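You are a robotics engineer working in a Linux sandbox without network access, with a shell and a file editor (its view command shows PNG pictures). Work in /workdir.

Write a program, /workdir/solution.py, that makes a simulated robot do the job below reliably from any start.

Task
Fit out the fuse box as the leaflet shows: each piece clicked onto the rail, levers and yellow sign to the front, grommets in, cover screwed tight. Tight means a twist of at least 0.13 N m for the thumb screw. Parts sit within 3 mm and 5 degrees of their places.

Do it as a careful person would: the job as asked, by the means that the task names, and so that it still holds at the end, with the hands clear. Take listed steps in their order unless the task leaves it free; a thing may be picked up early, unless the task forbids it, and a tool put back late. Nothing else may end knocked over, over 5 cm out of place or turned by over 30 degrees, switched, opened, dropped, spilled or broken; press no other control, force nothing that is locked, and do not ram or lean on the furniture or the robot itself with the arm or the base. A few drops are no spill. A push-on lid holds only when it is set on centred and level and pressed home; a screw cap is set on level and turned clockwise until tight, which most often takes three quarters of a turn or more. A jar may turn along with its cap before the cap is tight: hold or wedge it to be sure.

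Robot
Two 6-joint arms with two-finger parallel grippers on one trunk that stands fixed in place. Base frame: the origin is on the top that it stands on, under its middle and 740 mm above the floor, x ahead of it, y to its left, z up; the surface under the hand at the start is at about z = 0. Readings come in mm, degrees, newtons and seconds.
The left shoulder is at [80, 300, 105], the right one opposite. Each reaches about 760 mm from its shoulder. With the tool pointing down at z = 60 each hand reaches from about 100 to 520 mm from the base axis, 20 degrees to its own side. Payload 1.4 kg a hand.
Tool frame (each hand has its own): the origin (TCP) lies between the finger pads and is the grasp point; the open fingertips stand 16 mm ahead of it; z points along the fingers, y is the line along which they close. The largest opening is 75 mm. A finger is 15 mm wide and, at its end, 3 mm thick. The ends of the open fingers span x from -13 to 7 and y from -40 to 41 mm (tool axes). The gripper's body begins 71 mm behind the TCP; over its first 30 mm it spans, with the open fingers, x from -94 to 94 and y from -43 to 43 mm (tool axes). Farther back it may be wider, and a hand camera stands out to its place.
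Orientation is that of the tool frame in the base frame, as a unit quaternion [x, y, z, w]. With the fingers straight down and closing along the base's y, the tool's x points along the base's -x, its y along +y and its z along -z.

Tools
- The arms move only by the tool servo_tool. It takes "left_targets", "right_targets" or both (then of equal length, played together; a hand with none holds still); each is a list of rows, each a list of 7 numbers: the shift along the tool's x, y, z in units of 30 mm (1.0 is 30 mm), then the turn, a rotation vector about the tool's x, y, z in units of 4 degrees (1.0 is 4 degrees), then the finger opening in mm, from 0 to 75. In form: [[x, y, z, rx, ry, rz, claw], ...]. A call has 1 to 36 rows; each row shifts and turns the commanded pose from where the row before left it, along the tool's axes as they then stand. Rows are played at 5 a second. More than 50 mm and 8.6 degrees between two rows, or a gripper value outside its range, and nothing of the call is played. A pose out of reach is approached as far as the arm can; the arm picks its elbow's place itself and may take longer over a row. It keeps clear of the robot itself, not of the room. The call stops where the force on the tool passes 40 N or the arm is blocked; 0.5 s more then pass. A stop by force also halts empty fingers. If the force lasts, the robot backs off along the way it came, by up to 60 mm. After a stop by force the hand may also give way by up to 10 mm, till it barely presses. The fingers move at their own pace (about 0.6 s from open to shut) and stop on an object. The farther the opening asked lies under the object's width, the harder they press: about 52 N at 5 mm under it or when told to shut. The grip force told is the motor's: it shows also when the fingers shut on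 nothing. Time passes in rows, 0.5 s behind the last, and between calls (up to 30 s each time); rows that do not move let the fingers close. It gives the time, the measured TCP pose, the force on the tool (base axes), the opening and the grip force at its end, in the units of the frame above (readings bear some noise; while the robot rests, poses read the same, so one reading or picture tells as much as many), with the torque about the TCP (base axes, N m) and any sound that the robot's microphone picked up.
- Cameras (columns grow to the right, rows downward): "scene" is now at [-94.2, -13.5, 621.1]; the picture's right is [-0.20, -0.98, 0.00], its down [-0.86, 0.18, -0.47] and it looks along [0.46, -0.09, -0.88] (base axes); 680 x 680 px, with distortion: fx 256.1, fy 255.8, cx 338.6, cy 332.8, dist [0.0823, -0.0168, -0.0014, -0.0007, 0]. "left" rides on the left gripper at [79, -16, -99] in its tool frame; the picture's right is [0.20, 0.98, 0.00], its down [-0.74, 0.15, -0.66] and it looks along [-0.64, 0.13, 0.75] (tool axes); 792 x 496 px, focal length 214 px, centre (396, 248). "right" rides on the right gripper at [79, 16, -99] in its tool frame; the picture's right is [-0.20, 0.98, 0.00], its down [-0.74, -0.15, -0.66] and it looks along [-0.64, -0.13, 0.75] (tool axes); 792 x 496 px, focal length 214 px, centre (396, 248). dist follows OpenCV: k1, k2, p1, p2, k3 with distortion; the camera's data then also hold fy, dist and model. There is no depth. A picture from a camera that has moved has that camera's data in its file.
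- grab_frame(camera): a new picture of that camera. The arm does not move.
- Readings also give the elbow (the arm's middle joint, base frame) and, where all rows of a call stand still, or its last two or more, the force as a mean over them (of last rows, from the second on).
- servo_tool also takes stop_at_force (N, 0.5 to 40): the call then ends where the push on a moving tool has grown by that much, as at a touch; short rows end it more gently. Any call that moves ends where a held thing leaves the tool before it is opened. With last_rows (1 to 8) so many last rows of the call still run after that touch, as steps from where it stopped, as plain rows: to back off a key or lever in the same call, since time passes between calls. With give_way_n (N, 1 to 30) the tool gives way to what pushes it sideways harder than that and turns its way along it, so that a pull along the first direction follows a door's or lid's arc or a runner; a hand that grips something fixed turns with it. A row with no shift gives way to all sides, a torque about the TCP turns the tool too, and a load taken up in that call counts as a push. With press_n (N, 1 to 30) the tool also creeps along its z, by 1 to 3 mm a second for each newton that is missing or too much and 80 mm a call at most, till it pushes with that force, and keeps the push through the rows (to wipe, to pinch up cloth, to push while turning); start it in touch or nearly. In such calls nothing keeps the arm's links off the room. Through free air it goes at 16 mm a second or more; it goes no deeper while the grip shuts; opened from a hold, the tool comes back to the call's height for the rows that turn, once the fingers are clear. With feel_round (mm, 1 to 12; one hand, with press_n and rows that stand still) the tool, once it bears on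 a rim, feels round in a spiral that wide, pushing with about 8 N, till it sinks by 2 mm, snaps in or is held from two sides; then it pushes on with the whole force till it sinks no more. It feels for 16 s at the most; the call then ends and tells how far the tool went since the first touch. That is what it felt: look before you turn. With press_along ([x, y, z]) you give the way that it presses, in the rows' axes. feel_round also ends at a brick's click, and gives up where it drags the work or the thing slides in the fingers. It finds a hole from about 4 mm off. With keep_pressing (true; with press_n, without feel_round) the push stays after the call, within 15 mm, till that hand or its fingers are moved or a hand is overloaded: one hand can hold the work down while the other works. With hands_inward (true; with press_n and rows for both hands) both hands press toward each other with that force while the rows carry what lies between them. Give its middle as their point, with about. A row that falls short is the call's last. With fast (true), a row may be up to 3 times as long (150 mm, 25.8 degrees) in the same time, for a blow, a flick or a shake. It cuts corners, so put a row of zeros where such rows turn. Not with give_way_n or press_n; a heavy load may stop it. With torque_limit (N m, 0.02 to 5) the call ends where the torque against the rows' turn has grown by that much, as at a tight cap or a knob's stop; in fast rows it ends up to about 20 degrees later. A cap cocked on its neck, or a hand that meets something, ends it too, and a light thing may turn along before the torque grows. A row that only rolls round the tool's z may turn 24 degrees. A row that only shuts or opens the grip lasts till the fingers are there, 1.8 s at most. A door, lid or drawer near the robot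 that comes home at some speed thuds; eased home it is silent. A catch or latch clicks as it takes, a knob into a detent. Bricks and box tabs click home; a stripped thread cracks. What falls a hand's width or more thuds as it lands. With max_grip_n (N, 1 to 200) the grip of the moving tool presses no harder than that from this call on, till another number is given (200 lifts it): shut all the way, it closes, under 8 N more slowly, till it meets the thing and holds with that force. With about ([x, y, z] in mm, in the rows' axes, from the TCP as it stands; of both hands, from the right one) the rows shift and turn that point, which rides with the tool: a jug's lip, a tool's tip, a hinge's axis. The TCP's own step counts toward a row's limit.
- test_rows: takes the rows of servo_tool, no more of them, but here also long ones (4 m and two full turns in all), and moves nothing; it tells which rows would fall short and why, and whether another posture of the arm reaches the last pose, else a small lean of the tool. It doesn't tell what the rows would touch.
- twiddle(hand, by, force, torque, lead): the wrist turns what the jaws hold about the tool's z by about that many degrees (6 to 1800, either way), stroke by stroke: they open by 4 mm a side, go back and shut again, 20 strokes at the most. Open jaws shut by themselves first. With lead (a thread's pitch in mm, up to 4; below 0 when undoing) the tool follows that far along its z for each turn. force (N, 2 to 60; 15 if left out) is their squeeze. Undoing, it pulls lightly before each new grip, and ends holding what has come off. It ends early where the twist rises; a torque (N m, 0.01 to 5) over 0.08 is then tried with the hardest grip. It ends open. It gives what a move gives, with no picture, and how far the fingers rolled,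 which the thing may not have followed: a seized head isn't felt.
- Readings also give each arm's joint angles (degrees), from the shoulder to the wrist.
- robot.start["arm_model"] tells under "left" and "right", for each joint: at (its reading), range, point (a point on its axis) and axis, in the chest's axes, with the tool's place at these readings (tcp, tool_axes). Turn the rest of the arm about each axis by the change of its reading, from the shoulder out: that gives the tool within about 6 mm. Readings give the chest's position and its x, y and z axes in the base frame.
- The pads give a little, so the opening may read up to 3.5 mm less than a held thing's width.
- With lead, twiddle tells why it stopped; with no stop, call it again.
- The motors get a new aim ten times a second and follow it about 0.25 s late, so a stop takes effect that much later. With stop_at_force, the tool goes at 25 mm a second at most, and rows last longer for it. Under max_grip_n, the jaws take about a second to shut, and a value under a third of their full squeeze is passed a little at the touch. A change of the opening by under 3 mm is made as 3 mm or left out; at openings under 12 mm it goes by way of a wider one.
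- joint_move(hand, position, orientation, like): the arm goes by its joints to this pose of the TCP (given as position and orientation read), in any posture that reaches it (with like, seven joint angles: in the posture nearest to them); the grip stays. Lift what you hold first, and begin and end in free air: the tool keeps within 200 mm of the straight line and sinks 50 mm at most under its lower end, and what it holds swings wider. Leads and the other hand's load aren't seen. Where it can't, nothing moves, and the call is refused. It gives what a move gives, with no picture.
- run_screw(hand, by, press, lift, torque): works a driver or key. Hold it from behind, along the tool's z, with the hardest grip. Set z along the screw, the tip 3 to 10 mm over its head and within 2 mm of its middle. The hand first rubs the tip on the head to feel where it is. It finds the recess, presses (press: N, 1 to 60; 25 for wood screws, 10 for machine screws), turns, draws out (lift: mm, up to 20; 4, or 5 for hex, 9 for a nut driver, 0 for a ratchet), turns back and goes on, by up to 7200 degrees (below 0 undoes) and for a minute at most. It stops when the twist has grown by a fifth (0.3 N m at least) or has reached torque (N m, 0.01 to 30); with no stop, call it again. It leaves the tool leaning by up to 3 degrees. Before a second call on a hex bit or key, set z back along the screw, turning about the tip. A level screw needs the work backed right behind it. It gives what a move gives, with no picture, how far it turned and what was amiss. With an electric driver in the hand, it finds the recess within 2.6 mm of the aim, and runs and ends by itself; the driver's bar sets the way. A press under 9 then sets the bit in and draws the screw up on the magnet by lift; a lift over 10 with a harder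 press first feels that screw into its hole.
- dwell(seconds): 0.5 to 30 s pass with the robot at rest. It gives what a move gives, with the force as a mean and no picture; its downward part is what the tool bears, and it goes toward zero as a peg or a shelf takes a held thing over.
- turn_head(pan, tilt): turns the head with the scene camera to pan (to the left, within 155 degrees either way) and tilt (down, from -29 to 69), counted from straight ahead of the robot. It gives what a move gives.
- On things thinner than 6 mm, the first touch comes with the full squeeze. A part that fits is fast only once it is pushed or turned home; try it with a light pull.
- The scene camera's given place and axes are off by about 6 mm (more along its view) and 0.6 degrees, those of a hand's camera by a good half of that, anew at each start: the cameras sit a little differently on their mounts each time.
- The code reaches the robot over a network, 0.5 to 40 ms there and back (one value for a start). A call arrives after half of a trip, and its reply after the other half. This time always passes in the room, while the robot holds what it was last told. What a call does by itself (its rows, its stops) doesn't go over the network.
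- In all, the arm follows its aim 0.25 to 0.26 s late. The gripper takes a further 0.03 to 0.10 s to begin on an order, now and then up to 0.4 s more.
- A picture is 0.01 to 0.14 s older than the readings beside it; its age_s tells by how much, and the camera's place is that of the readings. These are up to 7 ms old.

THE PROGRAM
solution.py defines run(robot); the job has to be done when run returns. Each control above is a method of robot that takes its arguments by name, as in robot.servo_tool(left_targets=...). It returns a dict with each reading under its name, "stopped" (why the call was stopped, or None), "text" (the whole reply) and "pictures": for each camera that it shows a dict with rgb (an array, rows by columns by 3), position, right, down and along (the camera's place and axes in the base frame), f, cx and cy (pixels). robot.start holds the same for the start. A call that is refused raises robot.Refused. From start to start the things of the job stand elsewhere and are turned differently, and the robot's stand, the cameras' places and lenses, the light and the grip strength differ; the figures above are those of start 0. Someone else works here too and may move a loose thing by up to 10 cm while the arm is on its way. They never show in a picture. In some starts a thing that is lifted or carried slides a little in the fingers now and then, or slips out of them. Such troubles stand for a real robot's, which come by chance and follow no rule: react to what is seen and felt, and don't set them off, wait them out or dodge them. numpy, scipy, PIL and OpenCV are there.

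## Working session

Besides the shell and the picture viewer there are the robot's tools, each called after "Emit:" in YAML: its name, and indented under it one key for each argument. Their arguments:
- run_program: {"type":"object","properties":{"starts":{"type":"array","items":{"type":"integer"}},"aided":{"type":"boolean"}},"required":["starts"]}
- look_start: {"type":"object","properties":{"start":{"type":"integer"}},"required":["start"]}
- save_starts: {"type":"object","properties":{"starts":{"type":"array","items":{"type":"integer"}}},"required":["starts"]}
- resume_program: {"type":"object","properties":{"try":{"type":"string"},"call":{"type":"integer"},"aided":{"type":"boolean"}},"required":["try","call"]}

Start 0 reads:
clock: 0.0
left_position: [304.9, 296.9, 129.4]
left_orientation: [0.0, 1.0, -0.003, -0.005]
left_ft_force: [-0.2, -0.2, -0.5]
left_wrist_torque: [-0.02, -0.02, -0.01]
left_width: 75.0
left_gripper_force: 0.1
left_joint angles: [0.5, 4.1, 0.0, 99.4, 77.0, 89.7, 0.4]
left_elbow: [99.1, 300.2, 368.1]
right_position: [159.6, -541.2, 123.2]
right_orientation: [0.0, 1.0, -0.007, -0.004]
right_ft_force: [0.4, 0.5, 0.0]
right_wrist_torque: [-0.03, 0.0, -0.01]
right_width: 75.0
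right_gripper_force: 0.0
right_joint angles: [-58.8, 1.5, 0.0, 103.5, 74.5, 90.8, -58.8]
right_elbow: [74.1, -323.0, 369.2]
chest position: [0.1, 0.1, 105.1]
chest axes: [[1.0, 0.0, 0.0], [0.0, 1.0, 0.0], [0.0, 0.0, 1.0]]
head pan, tilt: [-11.6, 61.9]
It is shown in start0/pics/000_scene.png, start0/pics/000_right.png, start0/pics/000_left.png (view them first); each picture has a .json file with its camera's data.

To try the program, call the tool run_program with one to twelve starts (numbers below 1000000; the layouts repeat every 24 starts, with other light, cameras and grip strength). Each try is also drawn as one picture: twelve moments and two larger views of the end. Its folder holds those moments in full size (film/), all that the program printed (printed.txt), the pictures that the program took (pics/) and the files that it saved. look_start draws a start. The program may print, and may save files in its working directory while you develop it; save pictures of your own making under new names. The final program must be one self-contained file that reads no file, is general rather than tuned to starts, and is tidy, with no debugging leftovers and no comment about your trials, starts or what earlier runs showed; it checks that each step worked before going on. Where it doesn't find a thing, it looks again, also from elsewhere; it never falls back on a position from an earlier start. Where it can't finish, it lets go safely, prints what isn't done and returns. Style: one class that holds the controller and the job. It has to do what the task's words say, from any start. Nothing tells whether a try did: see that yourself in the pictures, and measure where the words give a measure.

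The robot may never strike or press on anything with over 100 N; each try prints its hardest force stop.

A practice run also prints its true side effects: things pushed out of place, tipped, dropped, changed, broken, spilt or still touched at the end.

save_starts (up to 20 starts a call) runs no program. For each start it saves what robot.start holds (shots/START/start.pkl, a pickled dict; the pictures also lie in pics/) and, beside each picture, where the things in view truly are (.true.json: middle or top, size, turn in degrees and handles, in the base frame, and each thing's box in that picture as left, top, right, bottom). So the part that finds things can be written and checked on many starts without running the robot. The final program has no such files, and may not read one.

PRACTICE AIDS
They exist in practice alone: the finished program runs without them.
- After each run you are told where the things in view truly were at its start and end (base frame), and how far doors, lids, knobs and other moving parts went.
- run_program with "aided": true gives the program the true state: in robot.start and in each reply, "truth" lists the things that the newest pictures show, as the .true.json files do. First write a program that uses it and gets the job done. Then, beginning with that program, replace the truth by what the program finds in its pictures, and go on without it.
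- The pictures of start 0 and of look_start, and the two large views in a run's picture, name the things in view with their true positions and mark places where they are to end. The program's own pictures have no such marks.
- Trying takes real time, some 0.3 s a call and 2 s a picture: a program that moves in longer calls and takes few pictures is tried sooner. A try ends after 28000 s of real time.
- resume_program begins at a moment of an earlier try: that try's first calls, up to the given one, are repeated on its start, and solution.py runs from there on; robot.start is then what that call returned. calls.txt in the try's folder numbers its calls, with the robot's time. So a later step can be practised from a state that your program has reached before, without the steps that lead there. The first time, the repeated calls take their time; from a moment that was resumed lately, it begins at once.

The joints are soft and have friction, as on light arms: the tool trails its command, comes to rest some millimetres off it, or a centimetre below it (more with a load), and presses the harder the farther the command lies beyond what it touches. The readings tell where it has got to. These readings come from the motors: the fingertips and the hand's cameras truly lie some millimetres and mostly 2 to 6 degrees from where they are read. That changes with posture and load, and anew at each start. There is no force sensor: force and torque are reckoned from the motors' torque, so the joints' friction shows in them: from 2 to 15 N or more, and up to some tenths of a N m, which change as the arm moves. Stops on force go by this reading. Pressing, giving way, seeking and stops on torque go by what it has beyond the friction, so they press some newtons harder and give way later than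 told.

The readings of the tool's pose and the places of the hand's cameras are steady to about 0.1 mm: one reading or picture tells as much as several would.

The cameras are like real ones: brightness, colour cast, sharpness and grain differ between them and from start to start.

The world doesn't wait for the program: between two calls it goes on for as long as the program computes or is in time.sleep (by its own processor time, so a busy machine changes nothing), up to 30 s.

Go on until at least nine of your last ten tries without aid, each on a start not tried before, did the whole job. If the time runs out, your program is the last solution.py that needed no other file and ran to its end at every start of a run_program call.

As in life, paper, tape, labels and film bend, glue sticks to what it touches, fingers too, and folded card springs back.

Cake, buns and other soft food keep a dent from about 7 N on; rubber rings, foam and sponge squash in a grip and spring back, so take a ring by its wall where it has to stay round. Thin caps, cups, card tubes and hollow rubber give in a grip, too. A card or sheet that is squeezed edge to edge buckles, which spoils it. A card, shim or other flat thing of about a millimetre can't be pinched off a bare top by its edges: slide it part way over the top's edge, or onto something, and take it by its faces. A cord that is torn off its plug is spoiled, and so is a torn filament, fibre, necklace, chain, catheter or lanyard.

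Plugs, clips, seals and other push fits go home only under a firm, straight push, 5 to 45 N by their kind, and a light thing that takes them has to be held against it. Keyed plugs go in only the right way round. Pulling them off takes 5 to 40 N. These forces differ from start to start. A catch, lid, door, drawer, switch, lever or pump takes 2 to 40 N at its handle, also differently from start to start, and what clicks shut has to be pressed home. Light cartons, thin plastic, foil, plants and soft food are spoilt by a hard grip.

```bash
cd /workdir; ls -laR . | head -50; nproc; free -g; python3 -c "import cv2, scipy, numpy; print(cv2.__version__, scipy.__version__, numpy.__version__)"
```

```text
.:
total 16
drwxr-xr-x  4 agent agent 4096 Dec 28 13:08 .
drwxr-xr-x 22 root  root  4096 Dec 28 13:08 ..
drwxr-xr-x  2 agent agent 4096 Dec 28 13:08 pics
drwxr-xr-x  3 agent agent 4096 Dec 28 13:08 start0

./pics:
total 8
drwxr-xr-x 2 agent agent 4096 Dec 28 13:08 .
drwxr-xr-x 4 agent agent 4096 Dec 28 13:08 ..

./start0:
total 12
drwxr-xr-x 3 agent agent 4096 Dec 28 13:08 .
drwxr-xr-x 4 agent agent 4096 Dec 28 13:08 ..
drwxr-xr-x 2 agent agent 4096 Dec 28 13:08 pics

./start0/pics:
total 1788
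drwxr-xr-x 2 agent agent   4096 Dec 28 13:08 .
drwxr-xr-x 3 agent agent   4096 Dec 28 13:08 ..
-rw-r--r-- 1 agent agent    194 Jan  1  1970 000_left.json
-rw-r--r-- 1 agent agent 563357 Jan  1  1970 000_left.png
-rw-r--r-- 1 agent agent    196 Jan  1  1970 000_right.json
-rw-r--r-- 1 agent agent 556355 Jan  1  1970 000_right.png
-rw-r--r-- 1 agent agent    276 Jan  1  1970 000_scene.json
-rw-r--r-- 1 agent agent 686209 Jan  1  1970 000_scene.png
2
               total        used        free      shared  buff/cache   available
Mem:               3           0           3           0           0           3
Swap:              0           0           0
4.12.0 1.16.1 2.3.5
```

View /workdir/start0/pics/000_scene.png

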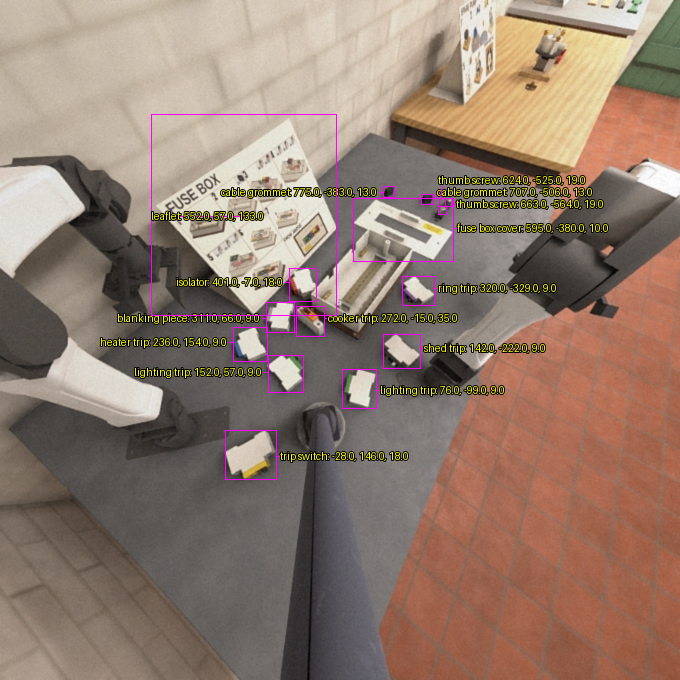

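View /workdir/start0/pics/000_right.png

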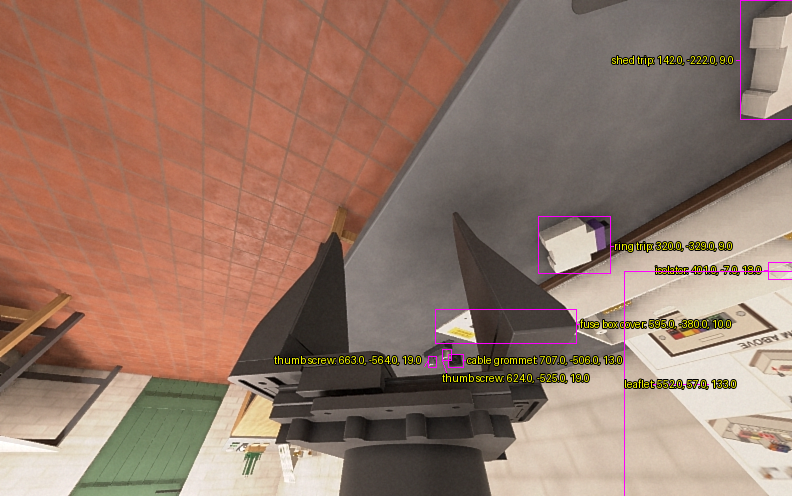

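View /workdir/start0/pics/000_left.png

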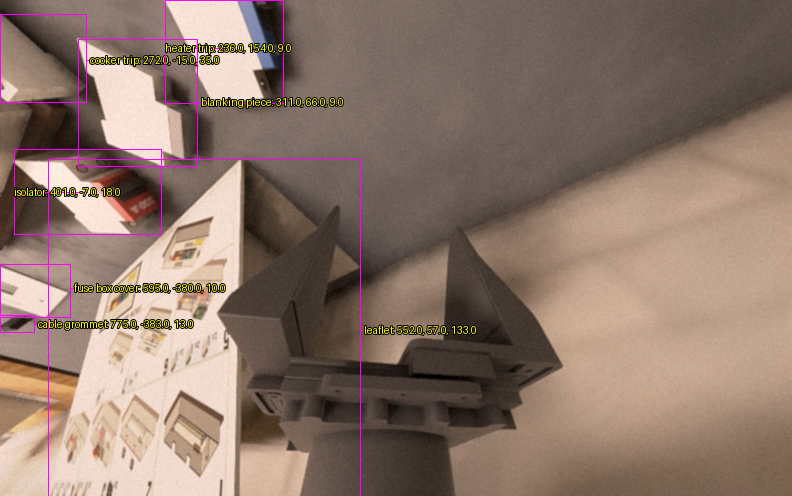

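Emit:
save_starts:
  starts: [0,1,2,3,4,5,6,7,8,9,10,11]

```text
shots/0: start.pkl, pics/000_scene.true.json, pics/000_right.true.json, pics/000_left.true.json
shots/1: start.pkl, pics/000_scene.true.json, pics/000_right.true.json, pics/000_left.true.json
shots/2: start.pkl, pics/000_scene.true.json, pics/000_right.true.json, pics/000_left.true.json
shots/3: start.pkl, pics/000_scene.true.json, pics/000_right.true.json, pics/000_left.true.json
shots/4: start.pkl, pics/000_scene.true.json, pics/000_right.true.json, pics/000_left.true.json
shots/5: start.pkl, pics/000_scene.true.json, pics/000_right.true.json, pics/000_left.true.json
shots/6: start.pkl, pics/000_scene.true.json, pics/000_right.true.json, pics/000_left.true.json
shots/7: start.pkl, pics/000_scene.true.json, pics/000_right.true.json, pics/000_left.true.json
shots/8: start.pkl, pics/000_scene.true.json, pics/000_right.true.json, pics/000_left.true.json
shots/9: start.pkl, pics/000_scene.true.json, pics/000_right.true.json, pics/000_left.true.json
shots/10: start.pkl, pics/000_scene.true.json, pics/000_right.true.json, pics/000_left.true.json
shots/11: start.pkl, pics/000_scene.true.json, pics/000_right.true.json, pics/000_left.true.json
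```

```bash
cd /workdir; cat start0/pics/*.json; ls -R shots | head -40; which gcc g++ cc; pip list 2>/dev/null
```

```text
{"position": [227.4, 282.0, 229.6], "right": [-0.204, 0.979, -0.0024], "down": [0.7451, 0.1569, 0.6482], "along": [0.6349, 0.1305, -0.7615], "f": 213.5, "cx": 396.0, "cy": 248.0, "age_s": 0.013}{"position": [82.8, -524.1, 222.9], "right": [0.2015, 0.9794, -0.015], "down": [0.7446, -0.1432, 0.6519], "along": [0.6363, -0.1425, -0.7581], "f": 213.5, "cx": 396.0, "cy": 248.0, "age_s": 0.028}{"position": [-94.2, -13.5, 621.1], "right": [-0.2009, -0.9796, 0.0], "down": [-0.8645, 0.1773, -0.4704], "along": [0.4608, -0.0945, -0.8825], "f": 256.1, "cx": 338.6, "cy": 332.8, "fy": 255.8, "dist": [0.0823, -0.0168, -0.0014, -0.0007, 0], "model": "radial", "age_s": 0.038}shots:
0
1
10
11
2
3
4
5
6
7
8
9

shots/0:
pics
start.pkl

shots/0/pics:
000_left.json
000_left.png
000_left.true.json
000_right.json
000_right.png
000_right.true.json
000_scene.json
000_scene.png
000_scene.true.json

shots/1:
pics
start.pkl

shots/1/pics:
000_left.json
000_left.png
000_left.true.json
000_right.json
000_right.png
000_right.true.jsonwhich: no gcc in (/usr/local/sbin:/usr/local/bin:/usr/sbin:/usr/bin:/sbin:/bin)
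which: no g++ in (/usr/local/sbin:/usr/local/bin:/usr/sbin:/usr/bin:/sbin:/bin)
which: no cc in (/usr/local/sbin:/usr/local/bin:/usr/sbin:/usr/bin:/sbin:/bin)
```

```bash
cd /workdir; python3 -c "
import json
for c in ['scene','left','right']:
    d=json.load(open('shots/0/pics/000_%s.true.json'%c))
    print(c)
    for t in (d if isinstance(d,list) else [d]): print(json.dumps(t))
"; python3 -c "
import pickle
d=pickle.load(open('shots/0/start.pkl','rb'))
for k,v in d.items():
    if k=='pictures':
        for c,p in v.items(): print(c,{a:(b if a!='rgb' else b.shape) for a,b in p.items()})
    else: print(k,repr(v))
"; python3 --version; python3 -c "help('modules')" 2>/dev/null | tail -80
```

```text
scene
{"time_s": 0.0, "things": [{"name": "cable grommet", "centre": [707.0, -506.0, 13.0], "size": [34.0, 14.0, 27.0], "yaw": 84.0, "tilt": 0, "foot_top_z": [0.0, 27.0], "box": [421, 194, 433, 204]}, {"name": "cable grommet", "centre": [775.0, -383.0, 13.0], "size": [34.0, 14.0, 27.0], "yaw": -67.0, "tilt": 0, "foot_top_z": [0.0, 27.0], "box": [383, 186, 394, 197]}, {"name": "fuse box cover", "centre": [595.0, -380.0, 10.0], "size": [300.0, 150.0, 20.0], "yaw": 44.0, "tilt": 0, "foot_top_z": [0.0, 20.0], "box": [353, 198, 453, 261]}, {"name": "isolator", "centre": [401.0, -7.0, 18.0], "size": [36.0, 81.0, 70.0], "yaw": 101.0, "tilt": 90, "foot_top_z": [0.0, 36.0], "box": [289, 268, 316, 301]}, {"name": "trip switch", "centre": [-28.0, 146.0, 18.0], "size": [36.0, 81.0, 70.0], "yaw": -162.0, "tilt": 90, "foot_top_z": [0.0, 36.0], "box": [225, 430, 276, 479]}, {"name": "cooker trip", "centre": [272.0, -15.0, 35.0], "size": [18.0, 81.0, 70.0], "yaw": 126.0, "tilt": 0, "foot_top_z": [0.0, 70.0], "box": [296, 306, 324, 336]}, {"name": "ring trip", "centre": [320.0, -329.0, 9.0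], "size": [18.0, 81.0, 70.0], "yaw": 114.0, "tilt": 90, "foot_top_z": [0.0, 18.0], "box": [402, 276, 434, 305]}, {"name": "heater trip", "centre": [236.0, 154.0, 9.0], "size": [18.0, 81.0, 70.0], "yaw": 107.0, "tilt": 90, "foot_top_z": [0.0, 18.0], "box": [233, 327, 267, 361]}, {"name": "shed trip", "centre": [142.0, -222.0, 9.0], "size": [18.0, 81.0, 70.0], "yaw": 122.0, "tilt": 90, "foot_top_z": [0.0, 18.0], "box": [383, 334, 420, 368]}, {"name": "lighting trip", "centre": [152.0, 57.0, 9.0], "size": [18.0, 81.0, 70.0], "yaw": -59.0, "tilt": 90, "foot_top_z": [0.0, 18.0], "box": [268, 355, 303, 392]}, {"name": "lighting trip", "centre": [76.0, -99.0, 9.0], "size": [18.0, 81.0, 70.0], "yaw": 63.0, "tilt": 90, "foot_top_z": [0.0, 18.0], "box": [342, 369, 376, 408]}, {"name": "blanking piece", "centre": [311.0, 66.0, 9.0], "size": [18.0, 81.0, 62.0], "yaw": 72.0, "tilt": 90, "foot_top_z": [0.0, 18.0], "box": [266, 302, 294, 332]}, {"name": "thumb screw", "centre": [624.0, -525.0, 19.0], "size": [19.0, 19.0, 31.0], "yaw": -45.0, "tilt": 0, "foot_top_z": [3.0, 34.0], "box": [438, 206, 446, 214]}, {"name": "thumb screw", "centre": [663.0, -564.0, 19.0], "size": [19.0, 19.0, 31.0], "yaw": -45.0, "tilt": 0, "foot_top_z": [3.0, 34.0], "box": [445, 198, 452, 206]}, {"name": "leaflet", "centre": [552.0, 57.0, 133.0], "size": [420.0, 193.0, 265.0], "yaw": -45.0, "tilt": 0, "foot_top_z": [0.0, 265.0], "box": [151, 114, 336, 315]}]}
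left
{"time_s": 0.0, "things": [{"name": "cable grommet", "centre": [707.0, -506.0, 13.0], "size": [34.0, 14.0, 27.0], "yaw": 84.0, "tilt": 0, "foot_top_z": [0.0, 27.0]}, {"name": "cable grommet", "centre": [775.0, -383.0, 13.0], "size": [34.0, 14.0, 27.0], "yaw": -67.0, "tilt": 0, "foot_top_z": [0.0, 27.0], "box": [0, 315, 34, 332]}, {"name": "fuse box cover", "centre": [595.0, -380.0, 10.0], "size": [300.0, 150.0, 20.0], "yaw": 44.0, "tilt": 0, "foot_top_z": [0.0, 20.0], "box": [0, 264, 70, 317]}, {"name": "isolator", "centre": [401.0, -7.0, 18.0], "size": [36.0, 81.0, 70.0], "yaw": 101.0, "tilt": 90, "foot_top_z": [0.0, 36.0], "box": [14, 149, 161, 234]}, {"name": "trip switch", "centre": [-28.0, 146.0, 18.0], "size": [36.0, 81.0, 70.0], "yaw": -162.0, "tilt": 90, "foot_top_z": [0.0, 36.0]}, {"name": "cooker trip", "centre": [272.0, -15.0, 35.0], "size": [18.0, 81.0, 70.0], "yaw": 126.0, "tilt": 0, "foot_top_z": [0.0, 70.0], "box": [0, 14, 86, 102]}, {"name": "ring trip", "centre": [320.0, -329.0, 9.0], "size": [18.0, 81.0, 70.0], "yaw": 114.0, "tilt": 90, "foot_top_z": [0.0, 18.0]}, {"name": "heater trip", "centre": [236.0, 154.0, 9.0], "size": [18.0, 81.0, 70.0], "yaw": 107.0, "tilt": 90, "foot_top_z": [0.0, 18.0], "box": [165, 0, 283, 103]}, {"name": "shed trip", "centre": [142.0, -222.0, 9.0], "size": [18.0, 81.0, 70.0], "yaw": 122.0, "tilt": 90, "foot_top_z": [0.0, 18.0]}, {"name": "lighting trip", "centre": [152.0, 57.0, 9.0], "size": [18.0, 81.0, 70.0], "yaw": -59.0, "tilt": 90, "foot_top_z": [0.0, 18.0]}, {"name": "lighting trip", "centre": [76.0, -99.0, 9.0], "size": [18.0, 81.0, 70.0], "yaw": 63.0, "tilt": 90, "foot_top_z": [0.0, 18.0]}, {"name": "blanking piece", "centre": [311.0, 66.0, 9.0], "size": [18.0, 81.0, 62.0], "yaw": 72.0, "tilt": 90, "foot_top_z":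 [0.0, 18.0], "box": [78, 39, 197, 166]}, {"name": "thumb screw", "centre": [624.0, -525.0, 19.0], "size": [19.0, 19.0, 31.0], "yaw": -45.0, "tilt": 0, "foot_top_z": [3.0, 34.0]}, {"name": "thumb screw", "centre": [663.0, -564.0, 19.0], "size": [19.0, 19.0, 31.0], "yaw": -45.0, "tilt": 0, "foot_top_z": [3.0, 34.0]}, {"name": "leaflet", "centre": [552.0, 57.0, 133.0], "size": [420.0, 193.0, 265.0], "yaw": -45.0, "tilt": 0, "foot_top_z": [0.0, 265.0], "box": [48, 159, 360, 496]}]}
right
{"time_s": 0.0, "things": [{"name": "cable grommet", "centre": [707.0, -506.0, 13.0], "size": [34.0, 14.0, 27.0], "yaw": 84.0, "tilt": 0, "foot_top_z": [0.0, 27.0], "box": [448, 354, 463, 367]}, {"name": "cable grommet", "centre": [775.0, -383.0, 13.0], "size": [34.0, 14.0, 27.0], "yaw": -67.0, "tilt": 0, "foot_top_z": [0.0, 27.0]}, {"name": "fuse box cover", "centre": [595.0, -380.0, 10.0], "size": [300.0, 150.0, 20.0], "yaw": 44.0, "tilt": 0, "foot_top_z": [0.0, 20.0], "box": [435, 309, 576, 343]}, {"name": "isolator", "centre": [401.0, -7.0, 18.0], "size": [36.0, 81.0, 70.0], "yaw": 101.0, "tilt": 90, "foot_top_z": [0.0, 36.0], "box": [768, 262, 792, 279]}, {"name": "trip switch", "centre": [-28.0, 146.0, 18.0], "size": [36.0, 81.0, 70.0], "yaw": -162.0, "tilt": 90, "foot_top_z": [0.0, 36.0]}, {"name": "cooker trip", "centre": [272.0, -15.0, 35.0], "size": [18.0, 81.0, 70.0], "yaw": 126.0, "tilt": 0, "foot_top_z": [0.0, 70.0]}, {"name": "ring trip", "centre": [320.0, -329.0, 9.0], "size": [18.0, 81.0, 70.0], "yaw": 114.0, "tilt": 90, "foot_top_z": [0.0, 18.0], "box": [538, 216, 610, 273]}, {"name": "heater trip", "centre": [236.0, 154.0, 9.0], "size": [18.0, 81.0, 70.0], "yaw": 107.0, "tilt": 90, "foot_top_z": [0.0, 18.0]}, {"name": "shed trip", "centre": [142.0, -222.0, 9.0], "size": [18.0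, 81.0, 70.0], "yaw": 122.0, "tilt": 90, "foot_top_z": [0.0, 18.0], "box": [740, 0, 792, 119]}, {"name": "lighting trip", "centre": [152.0, 57.0, 9.0], "size": [18.0, 81.0, 70.0], "yaw": -59.0, "tilt": 90, "foot_top_z": [0.0, 18.0]}, {"name": "lighting trip", "centre": [76.0, -99.0, 9.0], "size": [18.0, 81.0, 70.0], "yaw": 63.0, "tilt": 90, "foot_top_z": [0.0, 18.0]}, {"name": "blanking piece", "centre": [311.0, 66.0, 9.0], "size": [18.0, 81.0, 62.0], "yaw": 72.0, "tilt": 90, "foot_top_z": [0.0, 18.0]}, {"name": "thumb screw", "centre": [624.0, -525.0, 19.0], "size": [19.0, 19.0, 31.0], "yaw": -45.0, "tilt": 0, "foot_top_z": [3.0, 34.0], "box": [442, 349, 451, 360]}, {"name": "thumb screw", "centre": [663.0, -564.0, 19.0], "size": [19.0, 19.0, 31.0], "yaw": -45.0, "tilt": 0, "foot_top_z": [3.0, 34.0], "box": [428, 356, 436, 367]}, {"name": "leaflet", "centre": [552.0, 57.0, 133.0], "size": [420.0, 193.0, 265.0], "yaw": -45.0, "tilt": 0, "foot_top_z": [0.0, 265.0], "box": [624, 271, 792, 496]}]}
stopped None
text 'clock: 0.0\nleft_position: [304.9, 296.9, 129.4]\nleft_orientation: [0.0, 1.0, -0.003, -0.005]\nleft_ft_force: [-0.2, -0.2, -0.5]\nleft_wrist_torque: [-0.02, -0.02, -0.01]\nleft_width: 75.0\nleft_gripper_force: 0.1\nleft_joint angles: [0.5, 4.1, 0.0, 99.4, 77.0, 89.7, 0.4]\nleft_elbow: [99.1, 300.2, 368.1]\nright_position: [159.6, -541.2, 123.2]\nright_orientation: [0.0, 1.0, -0.007, -0.004]\nright_ft_force: [0.4, 0.5, 0.0]\nright_wrist_torque: [-0.03, 0.0, -0.01]\nright_width: 75.0\nright_gripper_force: 0.0\nright_joint angles: [-58.8, 1.5, 0.0, 103.5, 74.5, 90.8, -58.8]\nright_elbow: [74.1, -323.0, 369.2]\nchest position: [0.1, 0.1, 105.1]\nchest axes: [[1.0, 0.0, 0.0], [0.0, 1.0, 0.0], [0.0, 0.0, 1.0]]\nhead pan, tilt: [-11.6, 61.9]'
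clock 0.0
left_position [304.9, 296.9, 129.4]
left_orientation [0.0, 1.0, -0.003, -0.005]
left_ft_force [-0.2, -0.2, -0.5]
left_wrist_torque [-0.02, -0.02, -0.01]
left_width 75.0
left_gripper_force 0.1
left_joint angles [0.5, 4.1, 0.0, 99.4, 77.0, 89.7, 0.4]
left_elbow [99.1, 300.2, 368.1]
right_position [159.6, -541.2, 123.2]
right_orientation [0.0, 1.0, -0.007, -0.004]
right_ft_force [0.4, 0.5, 0.0]
right_wrist_torque [-0.03, 0.0, -0.01]
right_width 75.0
right_gripper_force 0.0
right_joint angles [-58.8, 1.5, 0.0, 103.5, 74.5, 90.8, -58.8]
right_elbow [74.1, -323.0, 369.2]
chest position [0.1, 0.1, 105.1]
chest axes [[1.0, 0.0, 0.0], [0.0, 1.0, 0.0], [0.0, 0.0, 1.0]]
head pan, tilt [-11.6, 61.9]
scene {'position': array([-94.2, -13.5, 621.1]), 'right': array([-0.2009, -0.9796,  0.    ]), 'down': array([-0.8645,  0.1773, -0.4704]), 'along': array([ 0.4608, -0.0945, -0.8825]), 'f': 256.1, 'cx': 338.6, 'cy': 332.8, 'fy': 255.8, 'dist': array([ 0.0823, -0.0168, -0.0014, -0.0007,  0.    ]), 'model': 'radial', 'age_s': 0.038, 'rgb': (680, 680, 3)}
right {'position': array([  82.8, -524.1,  222.9]), 'right': array([ 0.2015,  0.9794, -0.015 ]), 'down': array([ 0.7446, -0.1432,  0.6519]), 'along': array([ 0.6363, -0.1425, -0.7581]), 'f': 213.5, 'cx': 396.0, 'cy': 248.0, 'age_s': 0.028, 'rgb': (496, 792, 3)}
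left {'position': array([227.4, 282. , 229.6]), 'right': array([-0.204 ,  0.979 , -0.0024]), 'down': array([0.7451, 0.1569, 0.6482]), 'along': array([ 0.6349,  0.1305, -0.7615]), 'f': 213.5, 'cx': 396.0, 'cy': 248.0, 'age_s': 0.013, 'rgb': (496, 792, 3)}
arm_model {'left': {'at': [0.46, 4.13, 0.0, 99.42, 77.01, 89.72, 0.43], 'range': [[-148.0, 173.0], [-88.0, 118.0], [0.0, 0.0], [2.0, 175.0], [-88.0, 88.0], [2.0, 178.0], [-118.0, 118.0]], 'point': [[60.0, 300.0, -40.9], [80.0, 299.8, 0.0], [80.0, 299.8, 0.0], [99.0, 299.7, 263.3], [351.3, 297.6, 264.3], [390.0, 297.3, 189.9], [350.2, 297.5, 155.0]], 'axis': [[0.0, 0.0, -1.0], [0.0081, 1.0, 0.0], [0.0, 0.0, 0.0], [0.0081, 1.0, 0.0], [0.0081, 1.0, 0.0], [0.9999, -0.0081, -0.0099], [0.01, 0.0049, 0.9999]], 'slides': [False, False, False, False, False, False, False], 'tcp': [304.9, 296.9, 24.4], 'tool_axes': [[-1.0, 0.0006, 0.01], [0.0006, 1.0, -0.0049], [-0.01, -0.0049, -0.9999]]}, 'right': {'at': [-58.76, 1.52, 0.0, 103.54, 74.54, 90.8, -58.75], 'range': [[-148.0, 173.0], [-88.0, 118.0], [0.0, 0.0], [2.0, 175.0], [-88.0, 88.0], [2.0, 178.0], [-118.0, 118.0]], 'point': [[60.0, -300.0, -40.9], [70.4, -317.1, 0.0], [70.4, -317.1, 0.0], [74.0, -323.1, 263.9], [204.8, -538.7, 258.2], [225.5, -572.9, 184.5], [204.7, -539.6, 148.9]], 'axis': [[0.0, 0.0, 1.0], [0.855, 0.5186, 0.0], [0.0, 0.0, 0.0], [0.855, 0.5186, 0.0], [0.855, 0.5186, 0.0], [-0.5186, 0.855, -0.007], [-0.0083, -0.0133, -0.9999]], 'slides': [False, False, False, False, False, False, False], 'tcp': [159.6, -541.3, 18.3], 'tool_axes': [[-1.0, 0.0003, 0.0083], [0.0002, 0.9999, -0.0133], [-0.0083, -0.0133, -0.9999]]}}
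Python 3.13.15
__future__          _string             fileinput           resource
__hello__           _strptime           fnmatch             rlcompleter
__phello__          _struct             fractions           robot_link
_abc                _suggestions        fsspec              runpy
_aix_support        _symtable           ftplib              sched
_android_support    _sysconfig          functools           scipy
_apple_support      _sysconfigdata__linux_x86_64-linux-gnu gc                  secrets
_ast                _testbuffer         genericpath         select
_asyncio            _testcapi           getopt              selectors
_bisect             _testclinic         getpass             shelve
_blake2             _testclinic_limited gettext             shlex
_bz2                _testexternalinspection glfw                shutil
_codecs             _testimportmultiple glob                signal
_codecs_cn          _testinternalcapi   graphlib            site
_codecs_hk          _testlimitedcapi    grp                 smtplib
_codecs_iso2022     _testmultiphase     gzip                socket
_codecs_jp          _testsinglephase    hashlib             socketserver
_codecs_kr          _thread             heapq               sqlite3
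_codecs_tw          _threading_local    hmac                sre_compile
_collections        _tokenize           html                sre_constants
_collections_abc    _tracemalloc        http                sre_parse
_colorize           _typing             idlelib             ssl
_compat_pickle      _uuid               imaplib             stat
_compression        _warnings           importlib           statistics
_contextvars        _weakref            importlib_resources string
_csv                _weakrefset         inspect             stringprep
_ctypes             _xxtestfuzz         io                  struct
_ctypes_test        _zoneinfo           ipaddress           subprocess
_curses             abc                 itertools           symtable
_curses_panel       absl                json                sys
_datetime           antigravity         keyword             sysconfig
_dbm                argparse            linecache           syslog
_decimal            array               locale              tabnanny
_elementtree        ast                 logging             tarfile
_functools          asyncio             lzma                tempfile
_gdbm               atexit              mailbox             termios
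_hashlib            base64              marshal             test
_heapq              bdb                 math                textwrap
_imp                binascii            mimetypes           this
_interpchannels     bisect              mmap                threading
_interpqueues       builtins            modulefinder        time
_interpreters       bz2                 mujoco              timeit
_io                 cProfile            multiprocessing     tkinter
_ios_support        calendar            netrc               token
_json               cmath               ntpath              tokenize
_locale             cmd                 nturl2path          tomllib
_lsprof             code                numbers             trace
_lzma               codecs              numpy               traceback
_markupbase         codeop              opcode              tracemalloc
_md5                collections         operator            tty
_multibytecodec     colorsys            optparse            turtle
_multiprocessing    compileall          os                  turtledemo
_opcode             concurrent          pathlib             types
_opcode_metadata    configparser        pdb                 typing
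_operator           contextlib          pickle              typing_extensions
_osx_support        contextvars         pickletools         unicodedata
_pickle             copy                pkgutil             unittest
_posixshmem         copyreg             platform            urllib
_posixsubprocess    csv                 plistlib            uuid
_py_abc             ctypes              poplib              venv
_pydatetime         curses              posix               warnings
_pydecimal          cv2                 posixpath           wave
_pyio               dataclasses         pprint              weakref
_pylong             datetime            profile             webbrowser
_pyrepl             dbm                 pstats              wsgiref
_queue              decimal             pty                 xml
_random             difflib             pwd                 xmlrpc
_sha1               dis                 py_compile          xxlimited
_sha2               doctest             pyclbr              xxlimited_35
_sha3               email               pydoc               xxsubtype
_signal             encodings           pydoc_data          zipapp
_sitebuiltins       ensurepip           pyexpat             zipfile
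_socket             enum                queue               zipimport
_sqlite3            errno               quopri              zipp
_sre                etils               random              zlib
_ssl                faulthandler        re                  zoneinfo

Enter any module name to get more help.  Or, type "modules spam" to search
for modules whose name or summary contain the string "spam".
```

Emit:
save_starts:
  starts: [12,13,14,15,16,17,18,19,20,21,22,23]

```text
shots/12: start.pkl, pics/000_scene.true.json, pics/000_right.true.json, pics/000_left.true.json
shots/13: start.pkl, pics/000_scene.true.json, pics/000_right.true.json, pics/000_left.true.json
shots/14: start.pkl, pics/000_scene.true.json, pics/000_right.true.json, pics/000_left.true.json
shots/15: start.pkl, pics/000_scene.true.json, pics/000_right.true.json, pics/000_left.true.json
shots/16: start.pkl, pics/000_scene.true.json, pics/000_right.true.json, pics/000_left.true.json
shots/17: start.pkl, pics/000_scene.true.json, pics/000_right.true.json, pics/000_left.true.json
shots/18: start.pkl, pics/000_scene.true.json, pics/000_right.true.json, pics/000_left.true.json
shots/19: start.pkl, pics/000_scene.true.json, pics/000_right.true.json, pics/000_left.true.json
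shots/20: start.pkl, pics/000_scene.true.json, pics/000_right.true.json, pics/000_left.true.json
shots/21: start.pkl, pics/000_scene.true.json, pics/000_right.true.json, pics/000_left.true.json
shots/22: start.pkl, pics/000_scene.true.json, pics/000_right.true.json, pics/000_left.true.json
shots/23: start.pkl, pics/000_scene.true.json, pics/000_right.true.json, pics/000_left.true.json
```

```bash
cd /workdir; mkdir -p v; cat > mont.py <<'E'
import sys, cv2, numpy as np
def mont(files, out, cols=3, scale=1.0, crop=None, labels=True):
    ims=[]
    for f in files:
        im=cv2.imread(f) if isinstance(f,str) else f
        if crop: im=im[crop[1]:crop[3],crop[0]:crop[2]]
        im=cv2.resize(im,None,fx=scale,fy=scale,interpolation=cv2.INTER_CUBIC if scale>1 else cv2.INTER_AREA)
        if labels and isinstance(f,str): cv2.putText(im,f[-34:],(3,14),0,0.45,(0,255,255),1)
        ims.append(im)
    h=max(i.shape[0] for i in ims); w=max(i.shape[1] for i in ims)
    rows=(len(ims)+cols-1)//cols
    M=np.zeros((rows*h,cols*w,3),np.uint8)
    for k,i in enumerate(ims):
        M[k//cols*h:k//cols*h+i.shape[0],k%cols*w:k%cols*w+i.shape[1]]=i
    cv2.imwrite(out,M)
E
python3 -c "
from mont import *
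for k in range(2):
    mont(['shots/%d/pics/000_scene.png'%i for i in range(12*k,12*k+12)],'v/m%d.png'%k,4,0.72)
mont(['shots/0/pics/000_scene.png'],'v/a.png',1,4,(140,100,480,430))
"
```

```text
(no output)
```

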